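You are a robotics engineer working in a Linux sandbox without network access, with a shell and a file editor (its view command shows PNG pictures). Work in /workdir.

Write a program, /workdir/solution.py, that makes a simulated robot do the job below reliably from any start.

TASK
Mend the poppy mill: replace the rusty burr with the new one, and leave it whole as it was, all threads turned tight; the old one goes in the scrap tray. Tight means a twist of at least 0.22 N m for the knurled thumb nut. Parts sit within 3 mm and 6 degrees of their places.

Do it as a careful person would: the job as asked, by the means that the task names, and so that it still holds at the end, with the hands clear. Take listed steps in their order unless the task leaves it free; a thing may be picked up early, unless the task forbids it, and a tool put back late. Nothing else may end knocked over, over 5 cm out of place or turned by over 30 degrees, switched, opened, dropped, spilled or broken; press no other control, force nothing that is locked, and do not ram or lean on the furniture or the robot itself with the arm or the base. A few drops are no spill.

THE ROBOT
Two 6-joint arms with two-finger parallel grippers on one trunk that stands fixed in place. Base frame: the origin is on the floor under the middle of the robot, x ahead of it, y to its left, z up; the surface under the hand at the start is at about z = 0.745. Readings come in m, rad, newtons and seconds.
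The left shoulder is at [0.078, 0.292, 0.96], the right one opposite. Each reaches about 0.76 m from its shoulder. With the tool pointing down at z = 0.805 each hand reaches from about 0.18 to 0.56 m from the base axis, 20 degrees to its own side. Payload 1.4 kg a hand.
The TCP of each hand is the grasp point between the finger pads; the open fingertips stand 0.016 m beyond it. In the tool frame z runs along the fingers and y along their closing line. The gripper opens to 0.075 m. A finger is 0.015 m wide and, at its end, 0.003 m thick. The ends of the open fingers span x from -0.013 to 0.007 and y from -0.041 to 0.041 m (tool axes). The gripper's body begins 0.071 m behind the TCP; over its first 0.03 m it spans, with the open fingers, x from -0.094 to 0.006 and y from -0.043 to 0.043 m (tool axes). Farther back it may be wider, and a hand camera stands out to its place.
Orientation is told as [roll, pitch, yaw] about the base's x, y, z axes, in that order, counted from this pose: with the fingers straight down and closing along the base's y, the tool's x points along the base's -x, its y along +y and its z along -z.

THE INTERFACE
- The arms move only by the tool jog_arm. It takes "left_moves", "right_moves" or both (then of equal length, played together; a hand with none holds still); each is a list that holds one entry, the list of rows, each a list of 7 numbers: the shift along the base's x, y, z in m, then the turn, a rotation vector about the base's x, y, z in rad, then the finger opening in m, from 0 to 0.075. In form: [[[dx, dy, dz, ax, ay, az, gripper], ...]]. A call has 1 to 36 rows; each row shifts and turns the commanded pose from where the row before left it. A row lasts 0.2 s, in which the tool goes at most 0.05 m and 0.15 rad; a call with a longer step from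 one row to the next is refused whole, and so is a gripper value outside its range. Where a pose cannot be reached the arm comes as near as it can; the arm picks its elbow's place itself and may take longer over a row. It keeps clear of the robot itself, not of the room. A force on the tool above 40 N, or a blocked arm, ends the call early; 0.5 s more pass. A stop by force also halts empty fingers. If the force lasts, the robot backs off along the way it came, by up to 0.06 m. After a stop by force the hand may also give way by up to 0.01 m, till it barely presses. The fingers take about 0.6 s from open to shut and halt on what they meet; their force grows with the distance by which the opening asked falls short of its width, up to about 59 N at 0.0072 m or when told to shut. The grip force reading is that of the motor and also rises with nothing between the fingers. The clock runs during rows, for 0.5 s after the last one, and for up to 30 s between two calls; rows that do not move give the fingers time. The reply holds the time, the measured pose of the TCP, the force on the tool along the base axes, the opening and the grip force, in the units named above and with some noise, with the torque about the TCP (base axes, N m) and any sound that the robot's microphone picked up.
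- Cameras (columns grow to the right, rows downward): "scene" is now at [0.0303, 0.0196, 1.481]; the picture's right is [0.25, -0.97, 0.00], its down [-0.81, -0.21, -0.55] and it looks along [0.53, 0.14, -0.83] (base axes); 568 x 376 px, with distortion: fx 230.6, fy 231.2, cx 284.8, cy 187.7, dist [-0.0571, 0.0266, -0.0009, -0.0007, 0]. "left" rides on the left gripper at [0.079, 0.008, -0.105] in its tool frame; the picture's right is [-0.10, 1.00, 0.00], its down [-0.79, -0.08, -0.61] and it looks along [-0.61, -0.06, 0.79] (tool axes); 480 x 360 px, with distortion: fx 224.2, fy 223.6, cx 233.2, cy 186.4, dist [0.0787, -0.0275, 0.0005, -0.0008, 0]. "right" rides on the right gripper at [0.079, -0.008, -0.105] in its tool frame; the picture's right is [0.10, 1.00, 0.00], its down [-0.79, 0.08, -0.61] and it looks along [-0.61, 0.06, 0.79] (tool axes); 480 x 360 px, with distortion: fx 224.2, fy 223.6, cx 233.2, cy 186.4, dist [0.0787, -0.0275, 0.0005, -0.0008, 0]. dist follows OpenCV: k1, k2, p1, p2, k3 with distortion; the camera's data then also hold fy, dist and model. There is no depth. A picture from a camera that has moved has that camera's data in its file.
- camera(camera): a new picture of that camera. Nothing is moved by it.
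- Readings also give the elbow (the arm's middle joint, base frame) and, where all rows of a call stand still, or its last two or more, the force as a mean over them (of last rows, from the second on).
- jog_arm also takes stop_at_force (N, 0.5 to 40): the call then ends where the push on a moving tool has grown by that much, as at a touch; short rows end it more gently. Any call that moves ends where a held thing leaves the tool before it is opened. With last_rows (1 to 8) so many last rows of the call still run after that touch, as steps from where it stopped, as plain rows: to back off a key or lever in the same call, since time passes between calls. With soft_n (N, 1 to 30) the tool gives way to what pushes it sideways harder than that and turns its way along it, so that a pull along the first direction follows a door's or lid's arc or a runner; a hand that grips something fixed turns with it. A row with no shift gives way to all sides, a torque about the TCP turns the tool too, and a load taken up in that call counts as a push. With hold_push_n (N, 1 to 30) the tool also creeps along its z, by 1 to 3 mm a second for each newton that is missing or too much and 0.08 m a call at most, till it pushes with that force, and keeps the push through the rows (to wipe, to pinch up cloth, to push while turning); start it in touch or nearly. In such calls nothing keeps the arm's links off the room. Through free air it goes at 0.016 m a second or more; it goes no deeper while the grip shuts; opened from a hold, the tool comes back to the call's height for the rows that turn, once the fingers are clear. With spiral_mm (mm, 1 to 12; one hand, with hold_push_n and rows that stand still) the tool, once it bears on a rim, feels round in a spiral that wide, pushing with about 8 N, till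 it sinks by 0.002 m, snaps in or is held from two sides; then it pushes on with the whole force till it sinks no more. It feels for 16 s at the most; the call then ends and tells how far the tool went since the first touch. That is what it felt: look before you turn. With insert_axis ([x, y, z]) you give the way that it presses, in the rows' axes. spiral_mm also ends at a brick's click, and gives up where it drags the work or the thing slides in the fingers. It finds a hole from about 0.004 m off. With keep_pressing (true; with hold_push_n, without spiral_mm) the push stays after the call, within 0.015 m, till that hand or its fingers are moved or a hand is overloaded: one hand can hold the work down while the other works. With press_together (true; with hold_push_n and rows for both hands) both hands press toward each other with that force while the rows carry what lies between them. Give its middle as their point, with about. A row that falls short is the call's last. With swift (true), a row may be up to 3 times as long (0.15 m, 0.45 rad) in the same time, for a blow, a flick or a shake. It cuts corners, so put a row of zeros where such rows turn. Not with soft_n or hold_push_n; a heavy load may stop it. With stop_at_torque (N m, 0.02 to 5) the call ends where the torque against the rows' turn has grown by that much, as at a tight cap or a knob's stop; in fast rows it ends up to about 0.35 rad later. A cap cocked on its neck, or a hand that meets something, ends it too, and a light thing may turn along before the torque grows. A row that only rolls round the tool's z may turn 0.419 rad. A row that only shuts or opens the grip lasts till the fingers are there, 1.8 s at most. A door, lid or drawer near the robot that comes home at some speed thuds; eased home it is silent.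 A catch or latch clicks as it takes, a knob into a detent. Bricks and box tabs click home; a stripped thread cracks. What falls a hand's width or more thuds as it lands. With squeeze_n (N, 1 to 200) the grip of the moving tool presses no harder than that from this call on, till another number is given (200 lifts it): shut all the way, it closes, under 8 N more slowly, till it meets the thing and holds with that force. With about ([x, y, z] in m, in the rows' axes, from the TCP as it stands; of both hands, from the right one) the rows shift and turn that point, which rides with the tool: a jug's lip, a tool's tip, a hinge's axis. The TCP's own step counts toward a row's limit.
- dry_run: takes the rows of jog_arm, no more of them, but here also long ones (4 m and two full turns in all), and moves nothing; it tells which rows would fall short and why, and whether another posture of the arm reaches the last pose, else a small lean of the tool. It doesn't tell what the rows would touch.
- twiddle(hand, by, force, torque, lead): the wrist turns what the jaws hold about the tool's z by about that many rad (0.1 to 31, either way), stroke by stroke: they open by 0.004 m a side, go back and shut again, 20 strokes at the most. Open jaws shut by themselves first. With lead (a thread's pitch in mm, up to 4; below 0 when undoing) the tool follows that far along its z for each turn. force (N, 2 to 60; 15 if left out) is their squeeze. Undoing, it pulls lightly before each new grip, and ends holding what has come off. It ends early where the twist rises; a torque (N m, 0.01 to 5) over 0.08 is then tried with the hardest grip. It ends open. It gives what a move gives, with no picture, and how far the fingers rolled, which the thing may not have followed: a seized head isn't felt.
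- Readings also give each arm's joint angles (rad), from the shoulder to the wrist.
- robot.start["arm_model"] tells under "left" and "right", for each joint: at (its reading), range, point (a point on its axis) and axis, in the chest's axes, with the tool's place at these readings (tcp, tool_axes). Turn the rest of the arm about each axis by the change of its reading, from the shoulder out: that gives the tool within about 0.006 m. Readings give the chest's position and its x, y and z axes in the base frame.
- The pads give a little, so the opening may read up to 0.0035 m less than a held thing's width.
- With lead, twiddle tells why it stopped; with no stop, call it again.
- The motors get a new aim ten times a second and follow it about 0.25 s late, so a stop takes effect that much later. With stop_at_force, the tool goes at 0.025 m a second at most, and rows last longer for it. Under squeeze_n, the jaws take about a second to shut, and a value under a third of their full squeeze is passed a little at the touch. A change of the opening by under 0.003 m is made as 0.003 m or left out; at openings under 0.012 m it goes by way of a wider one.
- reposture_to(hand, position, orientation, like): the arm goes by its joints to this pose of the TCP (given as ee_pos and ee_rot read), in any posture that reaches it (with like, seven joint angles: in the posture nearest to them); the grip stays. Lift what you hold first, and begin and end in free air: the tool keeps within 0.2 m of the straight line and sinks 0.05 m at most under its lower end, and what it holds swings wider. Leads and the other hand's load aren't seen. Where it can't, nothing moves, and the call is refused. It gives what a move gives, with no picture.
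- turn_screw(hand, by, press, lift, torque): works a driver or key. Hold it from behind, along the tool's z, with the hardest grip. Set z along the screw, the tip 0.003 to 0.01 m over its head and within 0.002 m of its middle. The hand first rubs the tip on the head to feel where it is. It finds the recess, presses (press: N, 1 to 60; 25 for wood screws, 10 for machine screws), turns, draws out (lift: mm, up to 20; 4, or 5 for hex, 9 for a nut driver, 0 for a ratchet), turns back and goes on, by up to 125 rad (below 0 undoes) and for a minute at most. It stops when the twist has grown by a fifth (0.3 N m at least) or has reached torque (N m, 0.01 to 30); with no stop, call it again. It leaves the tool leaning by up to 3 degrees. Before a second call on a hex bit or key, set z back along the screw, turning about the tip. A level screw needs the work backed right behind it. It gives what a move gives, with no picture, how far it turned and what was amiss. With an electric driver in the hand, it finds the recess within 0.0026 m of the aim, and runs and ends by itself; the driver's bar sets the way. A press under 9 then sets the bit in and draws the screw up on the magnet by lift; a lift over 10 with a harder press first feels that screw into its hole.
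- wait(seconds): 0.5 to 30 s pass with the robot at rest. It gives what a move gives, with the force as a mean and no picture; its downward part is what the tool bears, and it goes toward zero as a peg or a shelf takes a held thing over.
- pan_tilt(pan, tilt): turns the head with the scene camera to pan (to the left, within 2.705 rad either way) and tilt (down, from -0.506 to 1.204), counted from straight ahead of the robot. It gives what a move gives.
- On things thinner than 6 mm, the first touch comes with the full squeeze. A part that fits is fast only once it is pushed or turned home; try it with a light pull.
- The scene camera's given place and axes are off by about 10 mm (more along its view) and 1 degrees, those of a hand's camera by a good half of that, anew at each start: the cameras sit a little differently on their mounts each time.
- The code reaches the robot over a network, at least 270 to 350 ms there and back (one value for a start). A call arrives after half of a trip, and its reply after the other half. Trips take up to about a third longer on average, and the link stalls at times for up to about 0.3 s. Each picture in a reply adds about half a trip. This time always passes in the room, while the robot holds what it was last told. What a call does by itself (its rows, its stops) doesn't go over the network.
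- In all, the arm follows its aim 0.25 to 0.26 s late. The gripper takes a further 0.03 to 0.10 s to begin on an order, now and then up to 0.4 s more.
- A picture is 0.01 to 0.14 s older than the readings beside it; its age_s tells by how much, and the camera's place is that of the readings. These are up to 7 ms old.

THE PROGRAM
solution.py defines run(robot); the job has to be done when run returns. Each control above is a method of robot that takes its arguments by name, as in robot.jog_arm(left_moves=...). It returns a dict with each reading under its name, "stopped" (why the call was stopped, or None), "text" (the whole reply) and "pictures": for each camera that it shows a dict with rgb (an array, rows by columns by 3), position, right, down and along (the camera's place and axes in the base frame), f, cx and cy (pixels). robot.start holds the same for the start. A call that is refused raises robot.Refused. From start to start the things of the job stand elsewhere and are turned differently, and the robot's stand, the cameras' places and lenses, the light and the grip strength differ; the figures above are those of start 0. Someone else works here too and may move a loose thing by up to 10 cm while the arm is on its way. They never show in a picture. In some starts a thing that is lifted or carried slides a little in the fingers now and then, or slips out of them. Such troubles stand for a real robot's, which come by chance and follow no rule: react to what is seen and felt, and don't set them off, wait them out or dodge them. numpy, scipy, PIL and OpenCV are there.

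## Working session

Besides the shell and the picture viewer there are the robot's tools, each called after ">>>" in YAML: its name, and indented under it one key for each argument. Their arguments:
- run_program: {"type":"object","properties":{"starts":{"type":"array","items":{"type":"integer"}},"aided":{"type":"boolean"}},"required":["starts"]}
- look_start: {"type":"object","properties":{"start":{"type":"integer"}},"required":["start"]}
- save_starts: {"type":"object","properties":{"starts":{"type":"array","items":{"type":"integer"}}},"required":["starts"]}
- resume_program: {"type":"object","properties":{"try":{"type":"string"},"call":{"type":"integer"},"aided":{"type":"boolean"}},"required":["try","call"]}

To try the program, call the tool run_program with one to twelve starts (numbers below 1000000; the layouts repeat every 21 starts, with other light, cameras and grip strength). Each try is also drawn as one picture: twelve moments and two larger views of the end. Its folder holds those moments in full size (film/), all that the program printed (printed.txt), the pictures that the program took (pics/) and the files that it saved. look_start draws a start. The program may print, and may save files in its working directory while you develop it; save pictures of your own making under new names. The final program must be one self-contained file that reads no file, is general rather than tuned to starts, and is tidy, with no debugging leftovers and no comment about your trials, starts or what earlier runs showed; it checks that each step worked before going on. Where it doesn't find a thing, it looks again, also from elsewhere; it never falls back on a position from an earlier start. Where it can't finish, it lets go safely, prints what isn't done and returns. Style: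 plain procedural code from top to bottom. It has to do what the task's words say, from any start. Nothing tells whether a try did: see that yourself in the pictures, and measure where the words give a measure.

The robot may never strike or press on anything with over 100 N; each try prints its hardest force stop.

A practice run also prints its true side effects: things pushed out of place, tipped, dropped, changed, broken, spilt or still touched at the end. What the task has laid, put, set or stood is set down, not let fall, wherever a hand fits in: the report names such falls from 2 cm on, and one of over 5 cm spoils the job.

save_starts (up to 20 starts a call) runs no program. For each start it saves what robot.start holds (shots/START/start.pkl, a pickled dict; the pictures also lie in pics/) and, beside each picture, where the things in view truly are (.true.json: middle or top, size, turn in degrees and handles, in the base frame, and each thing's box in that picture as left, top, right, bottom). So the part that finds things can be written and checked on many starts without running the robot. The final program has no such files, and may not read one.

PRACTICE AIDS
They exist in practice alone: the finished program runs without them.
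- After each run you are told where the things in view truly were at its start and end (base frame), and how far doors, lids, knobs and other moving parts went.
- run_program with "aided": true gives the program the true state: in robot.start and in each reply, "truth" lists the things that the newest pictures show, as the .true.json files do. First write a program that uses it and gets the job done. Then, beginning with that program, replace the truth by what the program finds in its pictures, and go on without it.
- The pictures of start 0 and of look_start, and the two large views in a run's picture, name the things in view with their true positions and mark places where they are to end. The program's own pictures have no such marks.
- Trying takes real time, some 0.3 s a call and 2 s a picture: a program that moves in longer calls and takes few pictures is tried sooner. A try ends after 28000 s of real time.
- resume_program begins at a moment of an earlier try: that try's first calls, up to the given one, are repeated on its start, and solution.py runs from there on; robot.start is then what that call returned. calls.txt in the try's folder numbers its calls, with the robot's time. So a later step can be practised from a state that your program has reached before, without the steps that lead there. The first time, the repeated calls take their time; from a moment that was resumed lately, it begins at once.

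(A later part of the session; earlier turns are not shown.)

View /workdir/v/a.png

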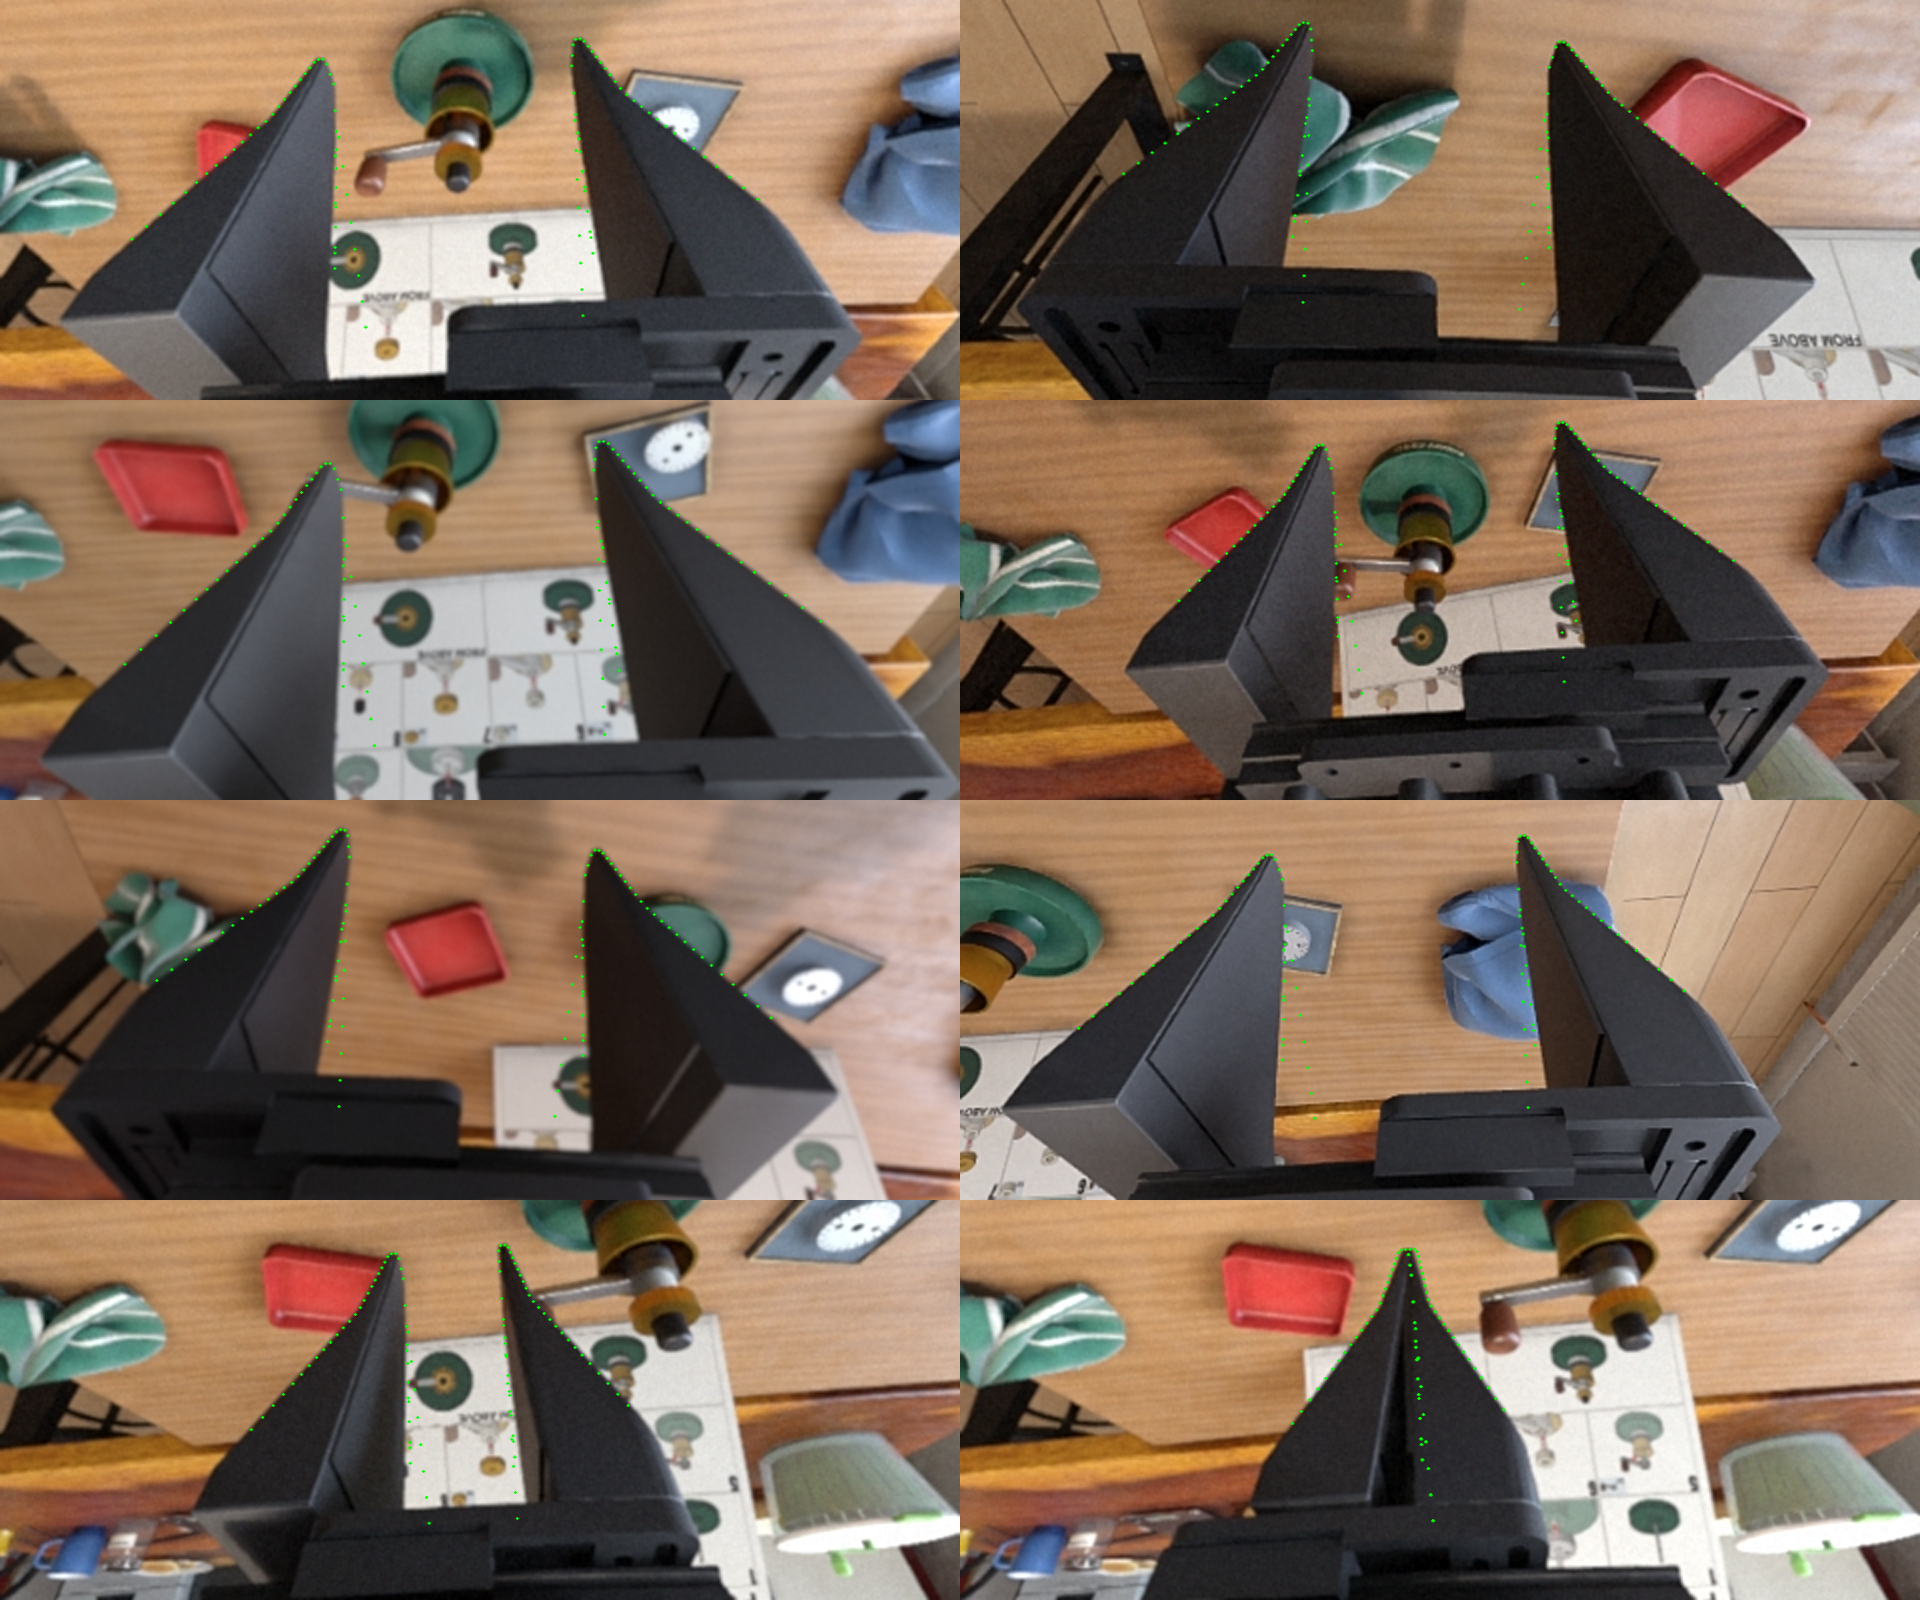

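```bash
cd /workdir; sed -i 's/^free=.*/free=[(0,0),(0,1),(1,0),(1,1),(2,0),(2,1),(3,0),(5,1),(6,0),(6,1),(7,0),(7,1),(8,0),(8,1)]/; s#x\[:len(free)\]/0.003#x[:len(free)]/0.001#' fingerba2.py; python3 fingerba2.py | grep -v '^ \[ *-\?[0-9]*\.[0-9]\? '
```

```text
0 0.10027238524988502 0.8444940476190477
1 0.08634262234720706 0.8360615079365079
2 0.0802970009158489 0.830109126984127
3 0.08027888227325244 0.8298611111111112
4 0.08078581420687916 0.8296130952380952
[[-0.0559  0.0024 -0.0421]
 [-0.0345  0.001  -0.0174]
 [-0.0152  0.0001  0.006 ]
 [-0.0048  0.      0.016 ]
 [ 0.006   0.      0.016 ]
 [ 0.006   0.0026  0.016 ]
 [ 0.0073  0.0065 -0.012 ]
 [ 0.0078  0.0155 -0.035 ]
 [ 0.0081  0.0206 -0.048 ]]
left
[[ 3.6 -2.1  5.3 -0.4  0.1 -0.5]
mean [-0.0021  0.0008  0.0038 -0.0014 -0.003  -0.0033] std [0.0034 0.003  0.0056 0.0068 0.006  0.0068]
right
[[-2.7  3.6  3.9 -0.6  0.3  0.5]
mean [0.0001 0.0007 0.0003 0.0026 0.001  0.003 ] std [0.0049 0.0029 0.0041 0.0071 0.0062 0.0066]
[ 0.    0.    0.    0.   -0.02  0.02  0.03  0.02  0.11  0.06 -0.01 -0.   -0.05 -0.04 -0.05  0.1   0.26  0.1   0.02  0.01 -0.04 -0.04 -0.03  0.23
 -0.01  0.16  0.1   0.05  0.06  0.05  0.03  0.02  0.06  0.02  0.01  0.03  0.04  0.01  0.01 -0.02 -0.02 -0.01 -0.04 -0.03  0.   -0.01 -0.03  0.
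  0.    0.    0.    0.   -0.04  0.02 -0.02  0.02 -0.01 -0.04 -0.05 -0.08 -0.12 -0.1  -0.17 -0.04  0.11 -0.02 -0.06 -0.08 -0.15 -0.2   0.26  0.07
 -0.18 -0.18 -0.11 -0.06 -0.08 -0.08 -0.06 -0.07 -0.06 -0.11 -0.02  0.04  0.03  0.03  0.03  0.01 -0.01  0.01  0.03 -0.01 -0.    0.02  0.01  0.03]
```

```bash
cd /workdir; python3 -c "
import cv2
im=cv2.imread('v/a.png'); cv2.imwrite('v/b.png',im[[*range(0,400),*range(1200,1600)]])"
```

```text
(no output)
```

View /workdir/v/b.png

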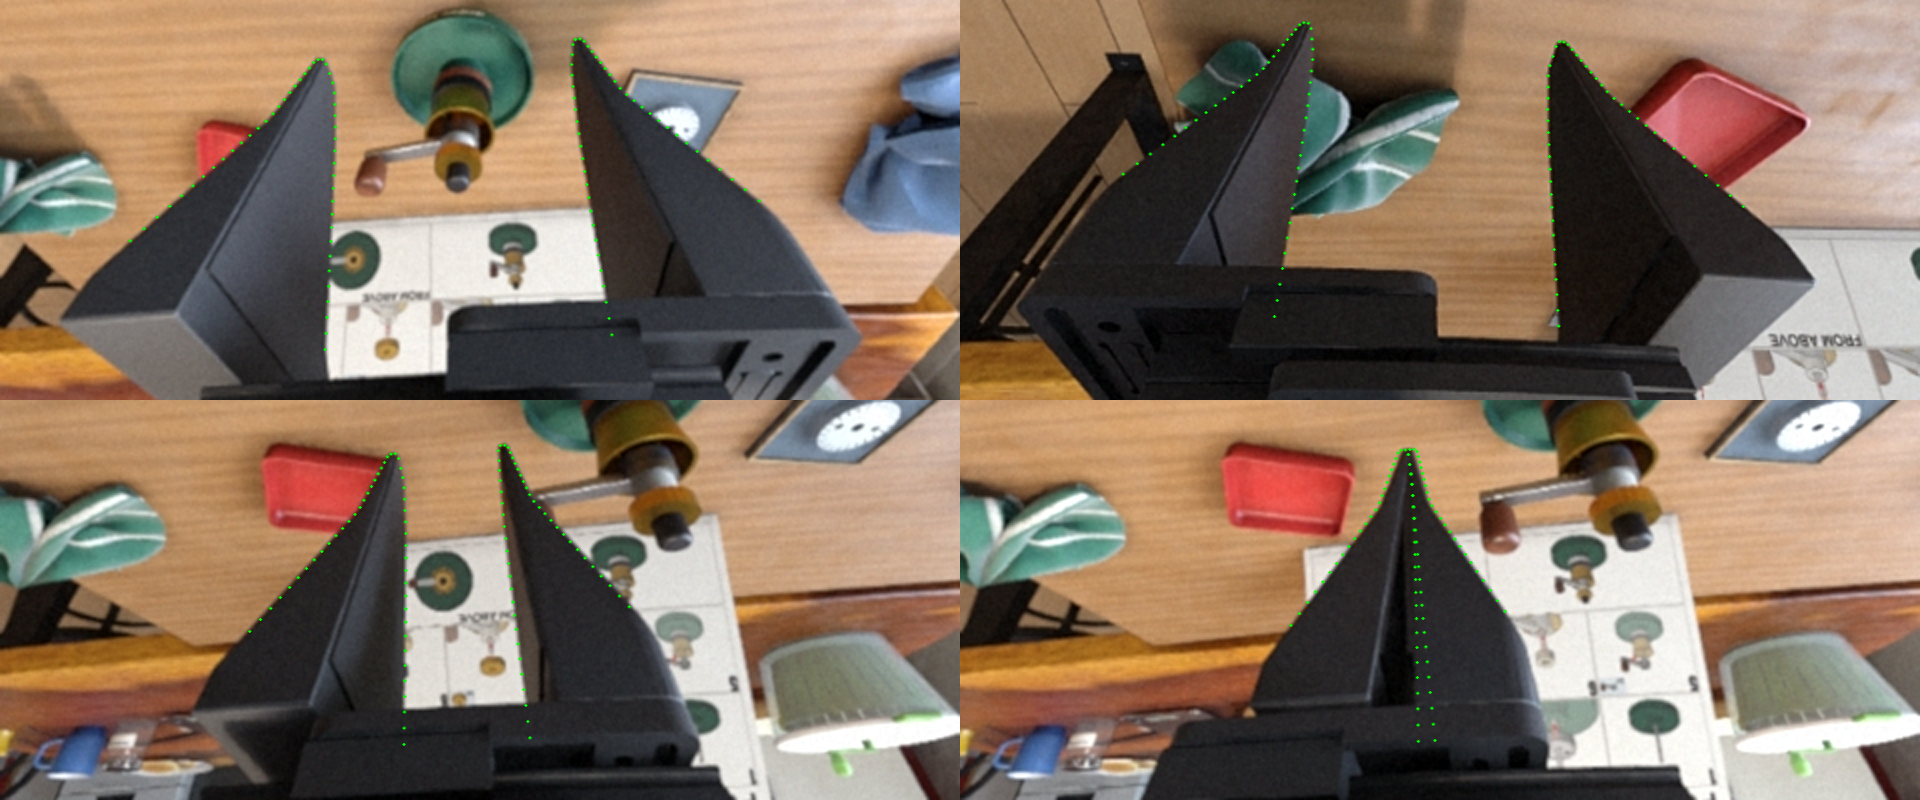

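```bash
cd /workdir; cat >> vis0.py <<'E'

FINGER=np.array([[-0.0559,0.0024,-0.0421],[-0.0345,0.001,-0.0174],[-0.0152,0.0001,0.006],[-0.0048,0,0.016],[0.006,0,0.016],[0.006,0.0026,0.016],[0.0073,0.0065,-0.012],[0.0078,0.0155,-0.035],[0.0081,0.0206,-0.048]])
def hand_mask(L,A,c,w,grow=3):
    m=np.zeros((360,480),np.uint8)
    F=np.r_[[[-0.075,0.003,-0.066]],FINGER,[[0.009,0.027,-0.06],[0.009,0.027,-0.075]]]+[0,w/2,0]
    bar=np.array([[0.009,-0.07,-0.058],[0.009,0.07,-0.058],[0.009,0.07,-0.1],[0.009,-0.07,-0.1]])
    for P in (F,F*[1,-1,1],bar):
        P=np.concatenate([np.linspace(a,b,6) for a,b in zip(P,np.roll(P,-1,0))])
        cv2.fillPoly(m,[np.round(project(L,(P-c)@A)).astype(np.int32)],1)
    return cv2.dilate(m,cv2.getStructuringElement(cv2.MORPH_ELLIPSE,(2*grow+1,2*grow+1)))
def hidden(P,C,solids,eps=0.0007):
    t=np.r_[np.arange(0.0012,0.012,0.0012),np.arange(0.012,0.17,0.003)]
    d=C-P; d/=np.linalg.norm(d,axis=1)[:,None]
    X=P[:,None]+t[None,:,None]*d[:,None]; r=np.hypot(X[...,0],X[...,1]); z=X[...,2]
    h=np.zeros(len(P),bool)
    for z0,z1,r0,r1,i0,i1 in solids:
        f=(z-z0)/(z1-z0)
        h|=((z>z0+eps)&(z<z1-eps)&(r<r0+(r1-r0)*f-eps)&(r>=i0+(i1-i0)*f)).any(1)
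    return h
E
cat > millba.py <<'E'
from vis0 import *
from scipy.optimize import least_squares
from mont import mont
np.set_printoptions(precision=4,suppress=True,linewidth=150)
_,nom=pickle.load(open('fdata.pkl','rb')); _,fp=pickle.load(open('fing.pkl','rb'))
A0,c0=nom['left']; pm=fp[(0,'left')]; Am=rot(pm[3:])@A0; cm=c0+pm[:3]
names=['runs/003_start0/a1','runs/003_start0/a2']+[f'runs/005_start0/{n}' for n in 'a1 a2 a3 a4 a5 a6 a7 g4'.split()]
O=np.array([0.441,0.165,0.745]); D=[]
for n in names:
    r=pickle.load(open(n+'.pkl','rb')); p=r['pictures']['left']; L=lens(p)
    Rt=axes(p)@A0.T; pt=p['position']-Rt@c0
    D.append(dict(im=p['rgb'].astype(np.float32),Rt=Rt,pt=pt,mask=hand_mask(L,Am,cm,r.get('left_width',0.03 if 'g4' in n else 0.075)),x=np.zeros(6)))
G=dict(fr=68,fz=25,fb=3,fi=64,br=26.5,b0=42,b1=54,rr=26.5,r1=68,hr=28.5,h1=111,hi=26,hb=23.5,h0=74,nr=17.5,n0=132,n1=142,cr=9,c0=143.5,c1=157.5,lr=12,l0=116,l1=128,ur=15,ct=7.5,pr=17)
def feats(G):
    g={k:v/1000 for k,v in G.items()}; g=type('o',(),g)
    rings=[(g.fr,g.fz,90),(g.fr,g.fb,90),(g.fi,g.fz,60),(g.br,g.b0,40),(g.br,g.b1,40),(g.hr,g.h1,50),(g.hi,g.h1,40),(g.nr,g.n0,30),(g.nr,g.n1,30),(g.cr,g.c1,24)]
    sides=[(g.fr,g.fb,g.fr,g.fz,6),(g.br,g.b0,g.br,g.b1,4),(g.rr,g.b1,g.rr,g.r1,4),(g.hb,g.h0,g.hr,g.h1,10),(g.nr,g.n0,g.nr,g.n1,4),(g.cr,g.c0,g.cr,g.c1,5),(g.lr,g.l0,g.lr,g.l1,4),(g.pr,0.028,g.pr,0.04,3)]
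    solids=[(g.fb,g.fz,g.fr,g.fr,g.fi,g.fi),(g.fb,0.019,g.fr,g.fr,0,0),(0.019,g.b0,g.pr,g.pr,0,0),(g.b0,g.h0,g.br,g.br,0,0),(g.h0,g.h1,g.hb,g.hr,g.hb-.002,g.hi),(0.09,g.l0,g.ur,g.ur,0,0),(g.l0,g.n0,g.lr,g.lr,0,0),(g.n0,g.n1,g.nr,g.nr,0,0),(g.n1,g.c1,g.cr,g.cr,0,0)]
    return rings,sides,solids
def points(G,C):
    rings,sides,_=feats(G); P=[];T=[];I=[]
    for j,(r,z,n) in enumerate(rings):
        a=np.arange(n)*2*np.pi/n; P.append(np.c_[r*np.cos(a),r*np.sin(a),np.full(n,z)]); T.append(np.c_[-np.sin(a),np.cos(a),0*a]); I+=[j]*n
    d=np.hypot(C[0],C[1]); a0=np.arctan2(C[1],C[0])
    for j,(r0,z0,r1,z1,n) in enumerate(sides):
        q=np.clip((r0+(r1-r0)/(z1-z0)*(C[2]-z0))/d,-1,1)
        for s in (1,-1):
            a=a0+s*np.arccos(q); f=(np.arange(n)+1)/(n+1); r=r0+(r1-r0)*f
            P.append(np.c_[r*np.cos(a),r*np.sin(a),z0+(z1-z0)*f]); T.append(np.tile([(r1-r0)*np.cos(a),(r1-r0)*np.sin(a),z1-z0],(n,1))); I+=[100+j]*n
    return np.concatenate(P),np.concatenate(T),np.array(I)
def cam(d,x):
    R=rot(x[3:])@d['Rt']; return R@Am,d['pt']+x[:3]+R@cm-O
def geo(d,x,G):
    A,C=cam(d,x); P,T,I=points(G,C); uv=project(L,(P-C)@A); t=project(L,(P+T*1e-3-C)@A)-uv; t/=np.linalg.norm(t,axis=1)[:,None]+1e-12
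    ok=~hidden(P,C,feats(G)[2])&(uv[:,0]>3)&(uv[:,0]<476)&(uv[:,1]>3)&(uv[:,1]<356)
    ok&=sample(d['mask'],uv[None])[0]==0
    return uv,np.c_[t[:,1],-t[:,0]],ok,I
rng=np.random.default_rng(0)
for d in D:
    g=cv2.GaussianBlur(np.log(d['im']+20),(0,0),1.5); gx,gy=cv2.Sobel(g,5,1,0),cv2.Sobel(g,5,0,1)
    def score(x,ok,n):
        A,C=cam(d,x); P,_,_=points(G,C); uv=project(L,(P[ok]-C)@A)[None]
        return np.minimum(np.linalg.norm(sample(gx,uv)[0]*n[ok,:1]+sample(gy,uv)[0]*n[ok,1:],axis=1),1.5).mean()
    uv,n,ok,I=geo(d,d['x'],G); mu=np.zeros(6); sg=np.array([.006]*3+[.035]*3)
    for it in range(25):
        X=mu+rng.normal(size=(250,6))*sg; s=np.array([score(x,ok,n) for x in X]); e=X[np.argsort(-s)[:25]]; mu=e.mean(0); sg=0.5*sg+0.55*e.std(0)
    d['x']=mu
free=[k for k in G if k not in('fr','b0','ur','ct','l0','l1','r1','c0','h0')]; G0=dict(G)
for k in (3,3,2,2,1.5,1.5):
    obs=[]
    for d in D:
        uv,n,ok,I=geo(d,d['x'],G); off,st=find_edges(d['im'],uv,n,k); d['o']=(uv+n*off[:,None],n,ok&(st>12),I)
    def res(x):
        g=dict(G0); g.update({k:G0[k]+x[j]*1000 for j,k in enumerate(free)}); out=[]
        for i,d in enumerate(D):
            xx=x[len(free)+6*i:][:6]; A,C=cam(d,xx); P,_,_=points(g,C); o=d['o']
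            out+=[((project(L,(P-C)@A)-o[0])*o[1]).sum(1)*o[2]/0.3]
        X=x[len(free):].reshape(-1,6)
        return np.concatenate(out+[x[:len(free)]/0.001,(X/[.005,.005,.005,.05,.05,.05]).ravel()])
    x=least_squares(res,np.r_[[(G[k]-G0[k])/1000 for k in free],np.concatenate([d['x'] for d in D])],loss='cauchy',x_scale=1e-3,max_nfev=12).x
    G.update({k:G0[k]+x[j]*1000 for j,k in enumerate(free)})
    for i,d in enumerate(D): d['x']=x[len(free)+6*i:][:6]
    r=res(x)[:len(D)*len(I)].reshape(len(D),-1)*.3; print(np.median(abs(r[r!=0])))
print({k:round(float(v),2) for k,v in G.items()})
for j in np.unique(I): c=r[:,I==j]; c=c[c!=0]; print(j,len(c),np.median(abs(c)).round(2) if len(c) else 0,end='; ')
for n,d in zip(names,D): print(n,d['pt'],(d['x'][:3]*1000).round(1),np.degrees(d['x'][3:]).round(2))
ims=[]
for d in D:
    uv,n,ok,I=geo(d,d['x'],G); u=int(np.median(uv[:,0])); v=int(np.clip(np.median(uv[:,1]),120,230))
    ims.append(show(d['im'],[(uv[ok],(0,255,255))],3,(u-105,v-120,u+105,v+130),True))
mont([ims[i] for i in (0,1,3,4,5,8)],'v/a.png',3,1)
E
time python3 millba.py
```

```text
0.5522423176549902
0.521383549173887
0.401192486820579
0.39033369053674677
0.34639328774477246
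0.34306773795429224
{'fr': 68.0, 'fz': 28.04, 'fb': 5.32, 'fi': 65.05, 'br': 26.95, 'b0': 42.0, 'b1': 54.45, 'rr': 26.69, 'r1': 68.0, 'hr': 29.55, 'h1': 111.46, 'hi': 28.68, 'hb': 23.93, 'h0': 74.0, 'nr': 17.91, 'n0': 132.42, 'n1': 142.23, 'cr': 8.7, 'c0': 143.5, 'c1': 158.6, 'lr': 12.02, 'l0': 116.0, 'l1': 128.0, 'ur': 15.0, 'ct': 7.5, 'pr': 19.26}
0 546 0.26; 1 174 0.41; 2 354 0.31; 3 170 0.25; 4 179 0.25; 5 239 0.79; 6 192 0.75; 7 165 0.3; 8 215 0.29; 9 153 0.42; 100 85 0.45; 101 77 0.54; 102 76 0.23; 103 178 0.39; 104 74 0.19; 105 80 0.16; 106 56 0.44; 107 7 0.59; runs/003_start0/a1 [0.3992 0.1618 0.9827] [-3.7  1.6  9.5] [-0.49  2.82  0.4 ]
runs/003_start0/a2 [0.4344 0.162  0.9414] [-0.1  3.7  3.7] [-0.52  4.34 -3.1 ]
runs/005_start0/a1 [0.3311 0.1648 0.9675] [-5.4  1.3 -0.2] [0.2  2.26 0.76]
runs/005_start0/a2 [0.3614 0.1639 0.9291] [-2.7  2.9 -6.9] [1.82 2.6  1.1 ]
runs/005_start0/a3 [0.4129 0.1659 0.9256] [-3.5  3.8 -6.1] [1.69 2.64 0.39]
runs/005_start0/a4 [0.435  0.1586 0.889 ] [-1.8  4.9 -7.5] [ 1.96  2.59 -0.2 ]
runs/005_start0/a5 [0.3869 0.162  0.8859] [-0.8  2.6 -8.1] [2.23 2.8  3.28]
runs/005_start0/a6 [0.3844 0.163  0.8342] [-1.2  4.4 -7.4] [2.2  2.45 1.44]
runs/005_start0/a7 [0.4139 0.165  0.8254] [-12.1   5.9  -2.5] [-1.92  0.51  0.  ]
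runs/005_start0/g4 [0.3191 0.0498 0.9513] [ 1.7  3.2 -1.7] [1.63 1.96 0.68]
real	2m31.243s
user	2m36.423s
sys	0m0.390s
```

View /workdir/v/a.png

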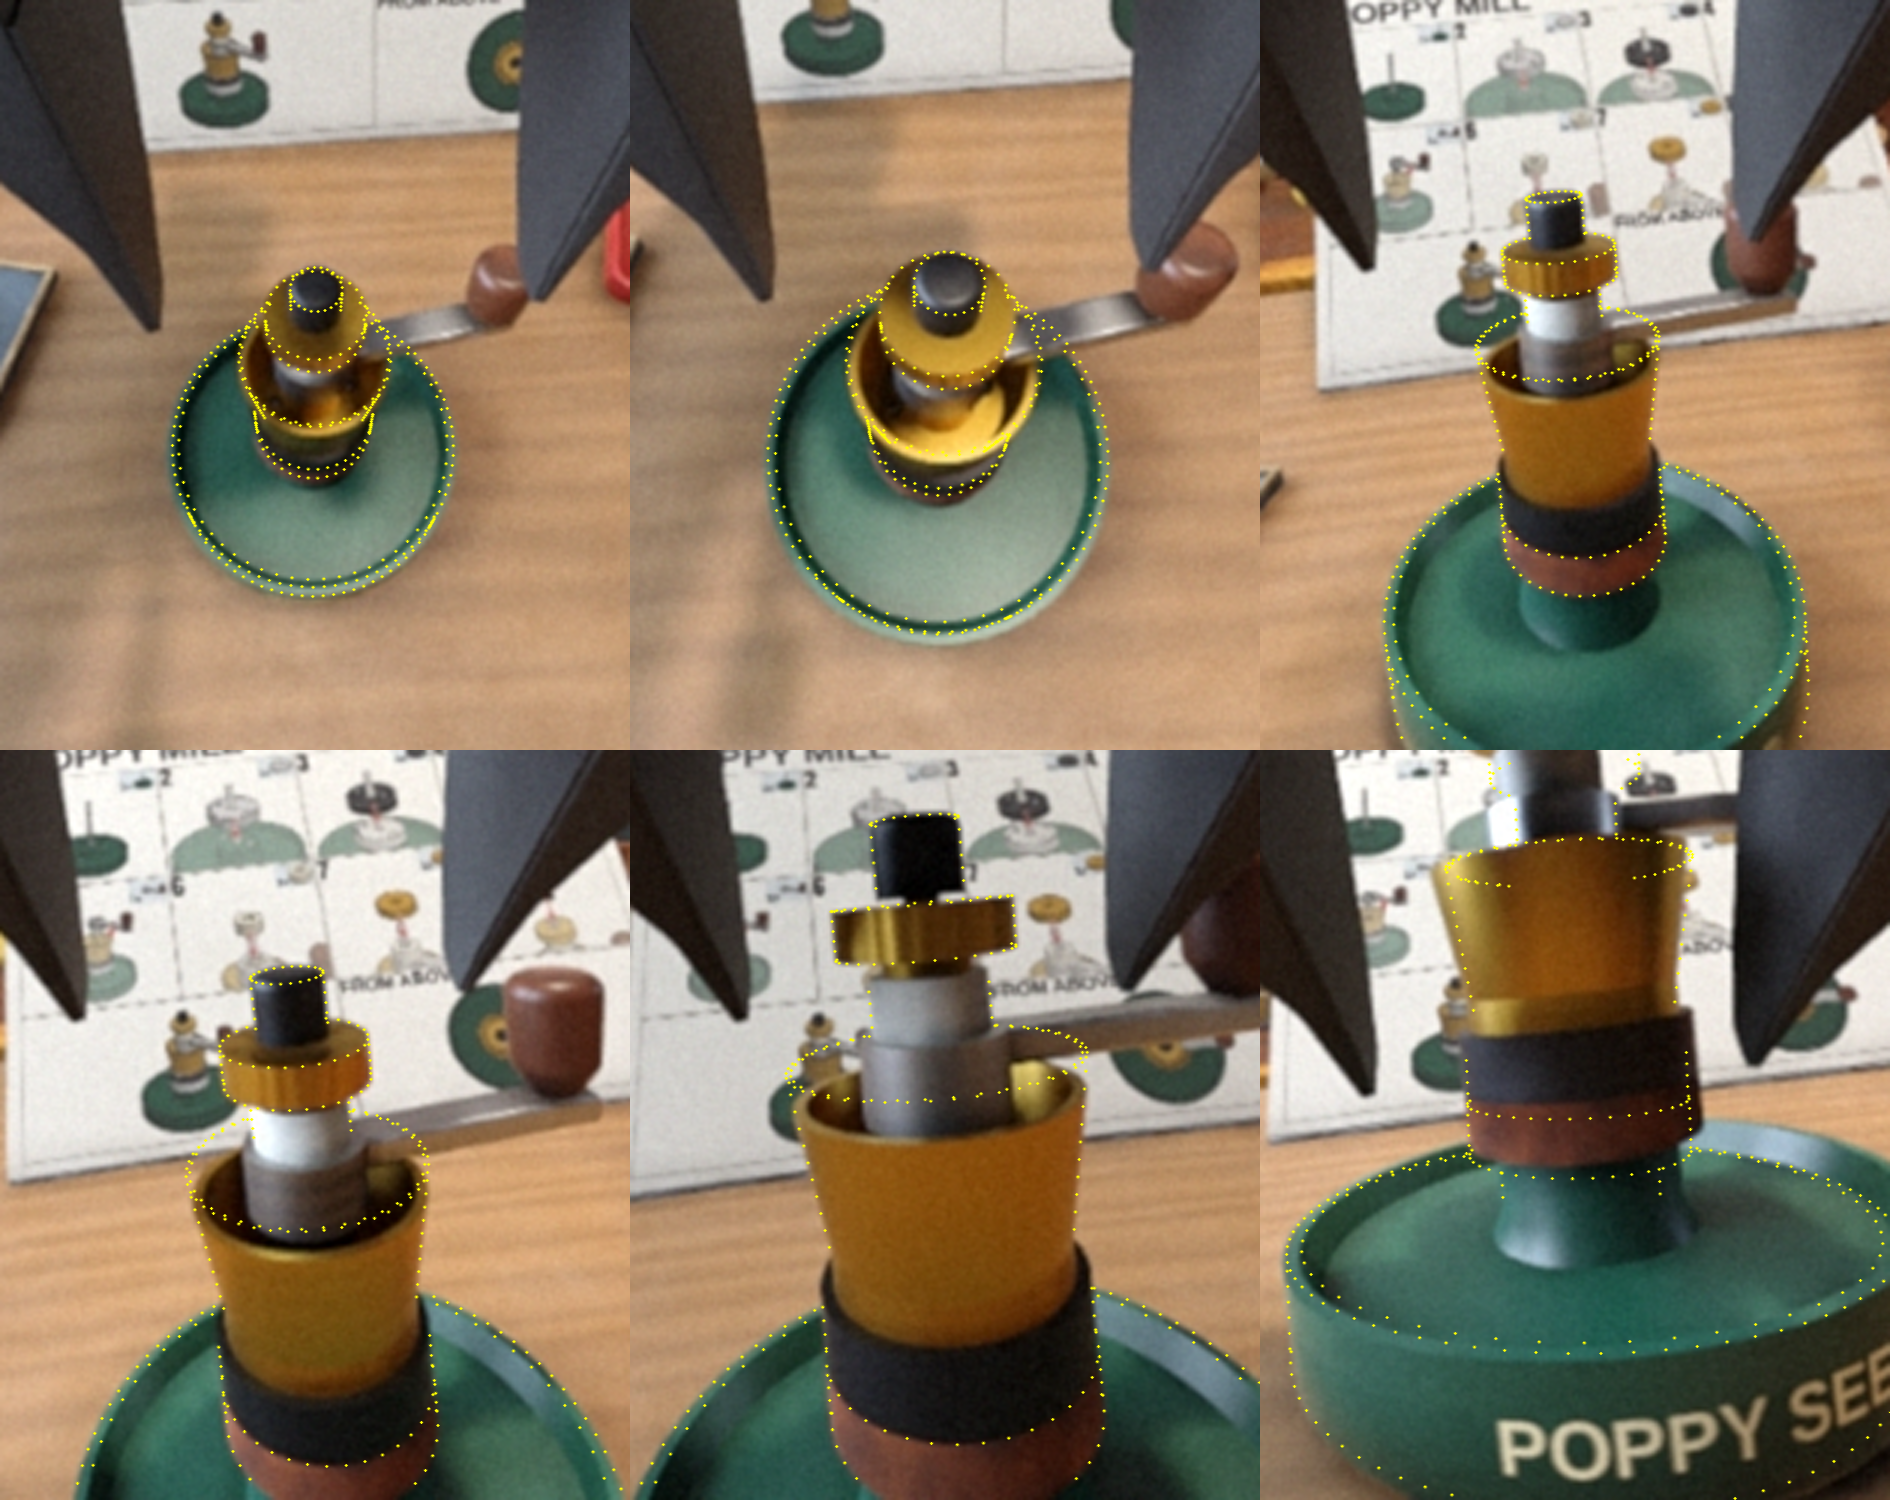

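```bash
cd /workdir; python3 - <<'E'
s=open('millba.py').read()
s=s.replace("G=dict(fr=68,fz=25,fb=3,fi=64,br=26.5,b0=42,b1=54,rr=26.5,r1=68,hr=28.5,h1=111,hi=26,hb=23.5,h0=74,nr=17.5","G=dict(fr=68,fz=28,fb=4,fi=64.5,br=27,b0=42,b1=54,rr=26.8,r1=68,hr=29,h1=104,hi=27,hb=24,h0=74,nr=17.9").replace('pr=17)','pr=18)')
s=s.replace("mu=np.zeros(6); sg=np.array([.006]*3+[.035]*3)","mu=np.array([-.002,.003,-.006,.033,.045,0.01]) if d['Rt'][2,2]>-.9 else np.array([-.004,.002,0,0,.04,0]); sg=np.array([.002,.002,.003]+[.012]*3)").replace('range(25)','range(10)').replace('(250,6)','(150,6)').replace('[:25]]','[:20]]')
s=s.replace("free=[k for k in G if k not in('fr','b0',","free=[k for k in G if k not in('fr',").replace("for k in (3,3,2,2,1.5,1.5)","for k in (3,2,2,1.5)").replace("max_nfev=12","max_nfev=6")
open('millba.py','w').write(s)
E
time OMP_NUM_THREADS=1 python3 millba.py
```

```text
0.42790836000690574
0.33939810898180917
0.327574881035653
0.29957413658609094
{'fr': 68.0, 'fz': 27.69, 'fb': 4.58, 'fi': 65.02, 'br': 26.92, 'b0': 41.62, 'b1': 54.0, 'rr': 26.71, 'r1': 68.0, 'hr': 28.96, 'h1': 104.03, 'hi': 26.18, 'hb': 23.7, 'h0': 74.0, 'nr': 17.83, 'n0': 132.1, 'n1': 141.98, 'cr': 8.69, 'c0': 143.5, 'c1': 158.4, 'lr': 12.0, 'l0': 116.0, 'l1': 128.0, 'ur': 15.0, 'ct': 7.5, 'pr': 17.8}
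0 554 0.25; 1 186 0.42; 2 365 0.24; 3 183 0.25; 4 191 0.27; 5 324 0.47; 6 261 0.29; 7 155 0.26; 8 216 0.23; 9 148 0.42; 100 86 0.46; 101 80 0.45; 102 80 0.19; 103 194 0.27; 104 71 0.25; 105 80 0.23; 106 56 0.39; 107 2 0.35; runs/003_start0/a1 [0.3992 0.1618 0.9827] [2.7 1.1 4.4] [-0.11  4.27 -0.51]
runs/003_start0/a2 [0.4344 0.162  0.9414] [2.6 2.8 0.6] [-0.59  5.16  1.39]
runs/005_start0/a1 [0.3311 0.1648 0.9675] [-6.7  1.3 -0.1] [0.32 2.04 0.71]
runs/005_start0/a2 [0.3614 0.1639 0.9291] [-2.6  3.  -7. ] [1.82 2.66 1.04]
runs/005_start0/a3 [0.4129 0.1659 0.9256] [-3.7  3.8 -6.4] [1.68 2.63 0.5 ]
runs/005_start0/a4 [0.435  0.1586 0.889 ] [-1.9  5.  -7.8] [ 1.95  2.59 -0.24]
runs/005_start0/a5 [0.3869 0.162  0.8859] [-1.1  5.  -8.3] [2.27 2.71 0.77]
runs/005_start0/a6 [0.3844 0.163  0.8342] [-1.1  4.9 -7.8] [2.18 2.47 1.01]
runs/005_start0/a7 [0.4139 0.165  0.8254] [-2.3  4.6 -7.7] [2.01 2.54 0.11]
runs/005_start0/g4 [0.3191 0.0498 0.9513] [ 1.8  3.5 -1.8] [1.56 2.06 0.63]
real	0m32.246s
user	0m31.918s
sys	0m0.212s
```

View /workdir/v/a.png

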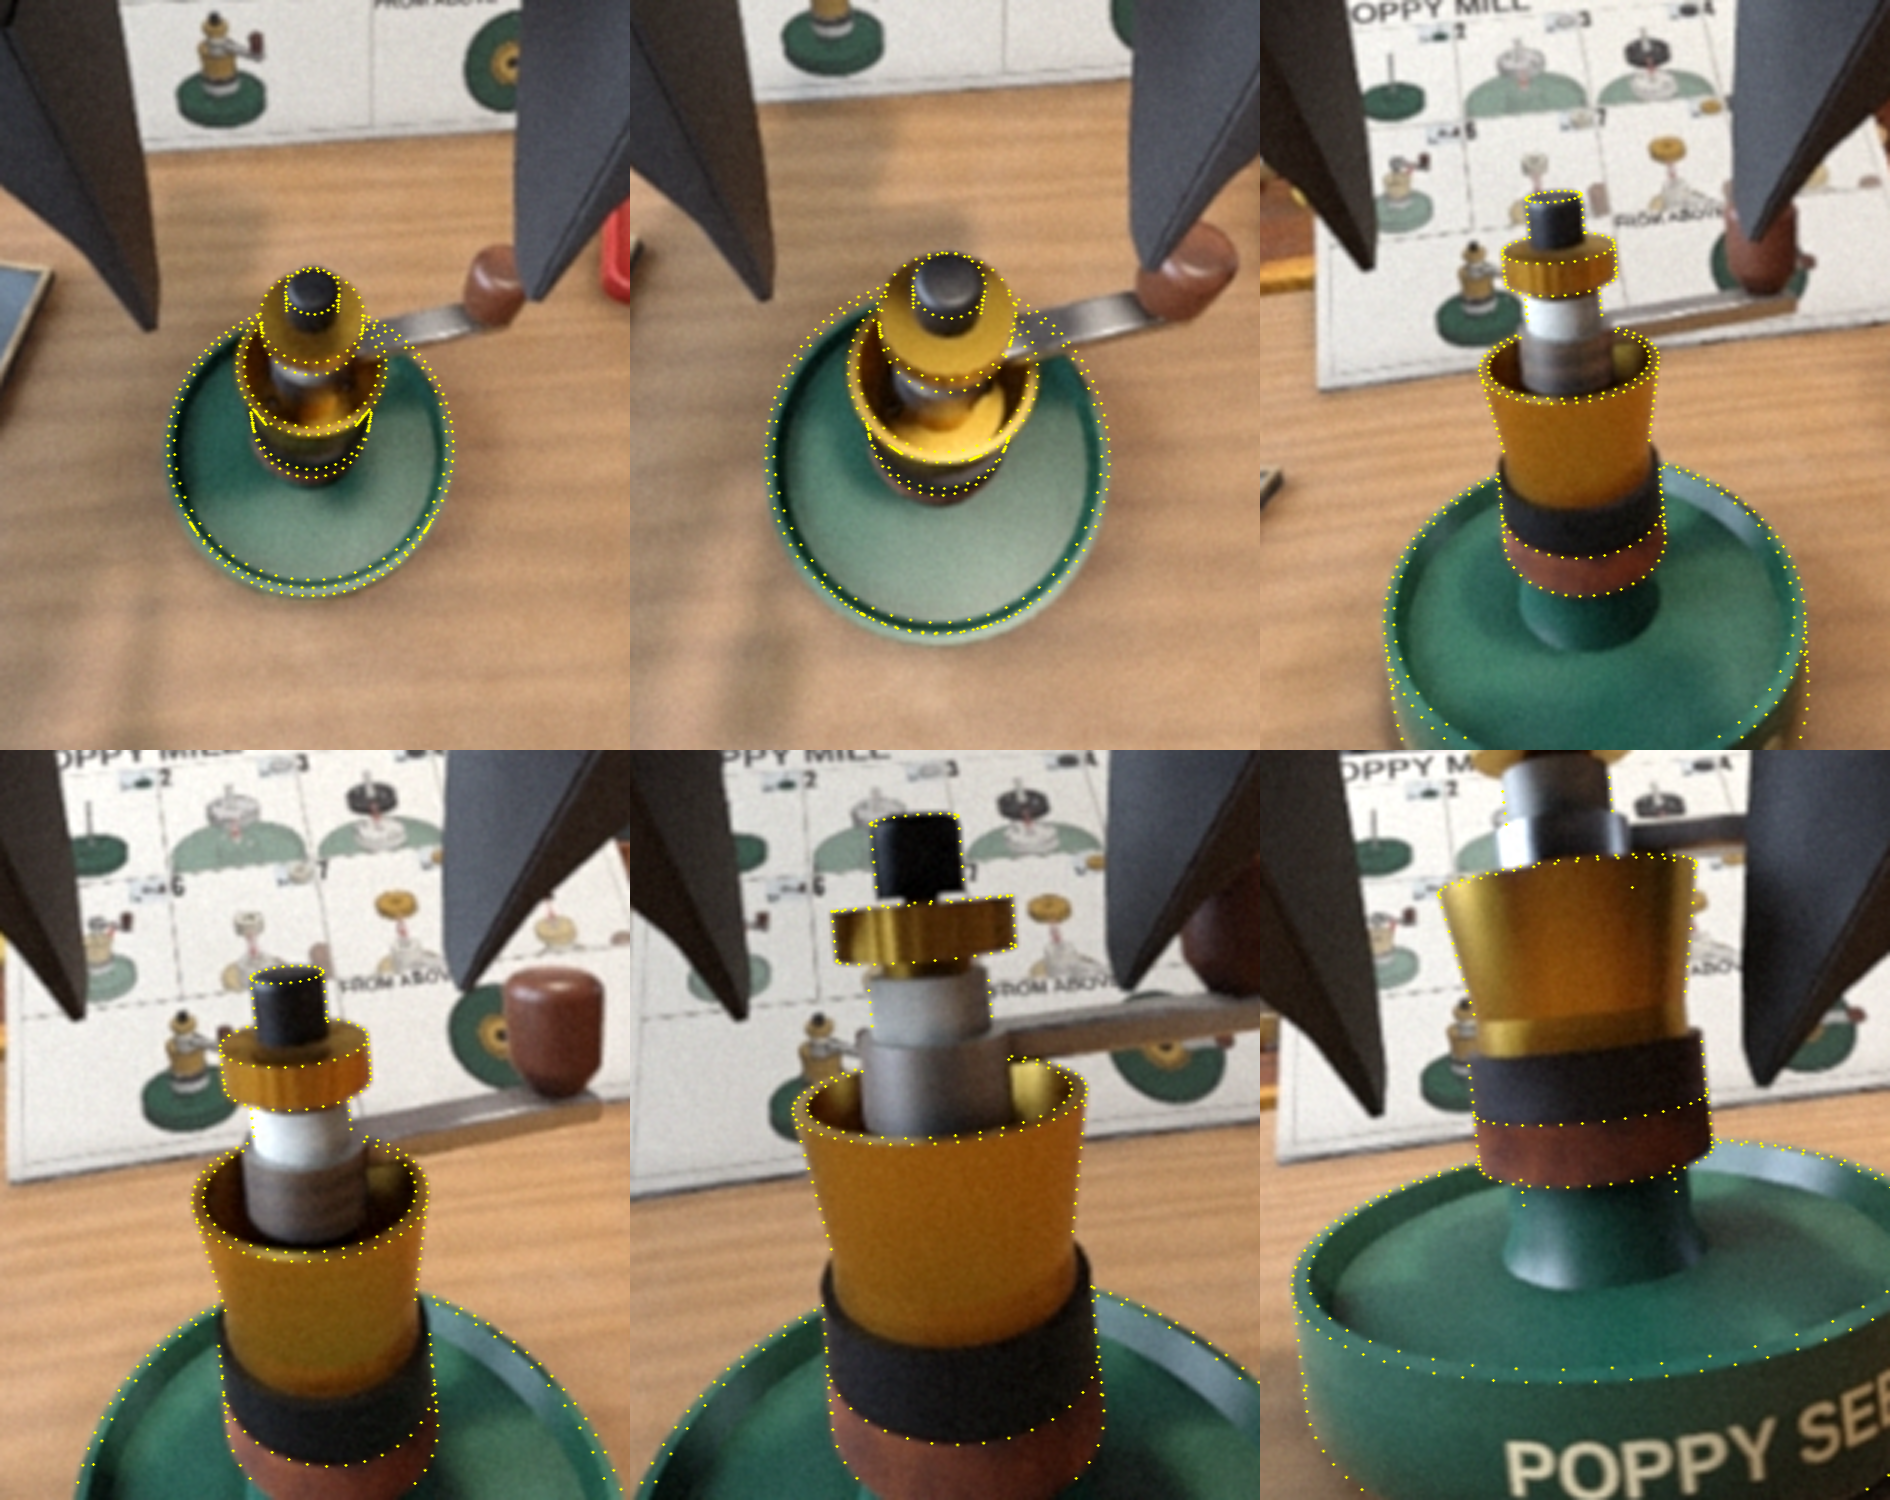

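```bash
cd /workdir; cat > kin0.py <<'E'
import numpy as np, cv2
from scipy.spatial.transform import Rotation as Rot
J6=[0,1,3,4,5,6]
def rot(v): return cv2.Rodrigues(np.asarray(v,float))[0]
def rotvec(R): return Rot.from_matrix(R).as_rotvec()
def arm(start,h):
    m=start['arm_model'][h]; u,_,v=np.linalg.svd(np.array(m['tool_axes']).T)
    ax=np.array(m['axis'])[J6]; c=np.array(start['chest position'])
    return dict(at=np.array(m['at'])[J6],point=np.array(m['point'])[J6]+c,axis=ax/np.linalg.norm(ax,axis=1)[:,None],tcp=np.array(m['tcp'])+c,R=u@v,range=np.array(m['range'])[J6])
def fk(a,q):
    R=np.eye(3); t=np.zeros(3); W=[];P=[]
    for w,p,d in zip(a['axis'],a['point'],q-a['at']):
        W.append(R@w); P.append(R@p+t); E=rot(w*d); t=t+R@(p-E@p); R=R@E
    p=R@a['tcp']+t; W=np.array(W)
    return p,R@a['R'],np.r_[np.cross(W,p-np.array(P)).T,W.T]
def ik(a,p,R,q):
    q=np.array(q,float)
    for _ in range(60):
        p0,R0,J=fk(a,q); e=np.r_[p-p0,rotvec(R@R0.T)]
        if np.abs(e).max()<1e-6: break
        d=np.linalg.solve(J.T@J+1e-5*np.eye(6),J.T@e); q=q+d*min(1,0.3/np.abs(d).max())
    ok=np.abs(e).max()<1e-4 and (q>a['range'][:,0]+.02).all() and (q<a['range'][:,1]-.02).all()
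    return q,ok
E
cat > solution.py <<'E'
import sys,os
sys.path.insert(0,'/workdir')
from lib0 import *
from kin0 import *
def run(robot):
    init(robot); h='left'; a=arm(robot.start,h); log=[]
    M=np.array([t['centre'] for t in robot.start['truth'] if t['name']=='poppy mill foot'][0]) if isinstance(robot.start['truth'],list) else None
    rng=np.random.default_rng(1); q=a['at']
    base=np.arctan2(M[1]-0.3,M[0]-0.06)
    def rec(r,pic):
        if pic: r2=robot.camera(camera=h)
        log.append(dict(cp=S[h]['p'].copy(),cR=S[h]['R'].copy(),r={k:v for k,v in r.items() if k not in('truth',)},pic=r2['pictures'][h] if pic else None))
    move(h,[0.30,M[1],0.96],[0,-0.2,0],hold=2)
    for yaw in np.r_[np.linspace(0,1.7,6),np.linspace(1.5,-1.7,12),np.linspace(-1.4,0,4)]:
        for k in range(200):
            p=np.r_[M[:2]+rng.uniform(-.05,.05,2),rng.uniform(0.935,0.96)]; rpy=[rng.uniform(-.1,.1),rng.uniform(-.5,.2),base+yaw]
            q1,ok=ik(a,p,rpy2R(rpy),q)
            if ok and q1[3]<1.45: break
        else: continue
        q=q1; rec(move(h,p,rpy,hold=3),True)
        d=rng.normal(size=3); d*=0.006/np.linalg.norm(d); d[2]=-abs(d[2])
        rec(move(h,p+d,rpy,hold=3),True)
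    pickle.dump((robot.start['arm_model'],robot.start['chest position'],M,log),open('log.pkl','wb'))
E
```

```text
(no output)
```

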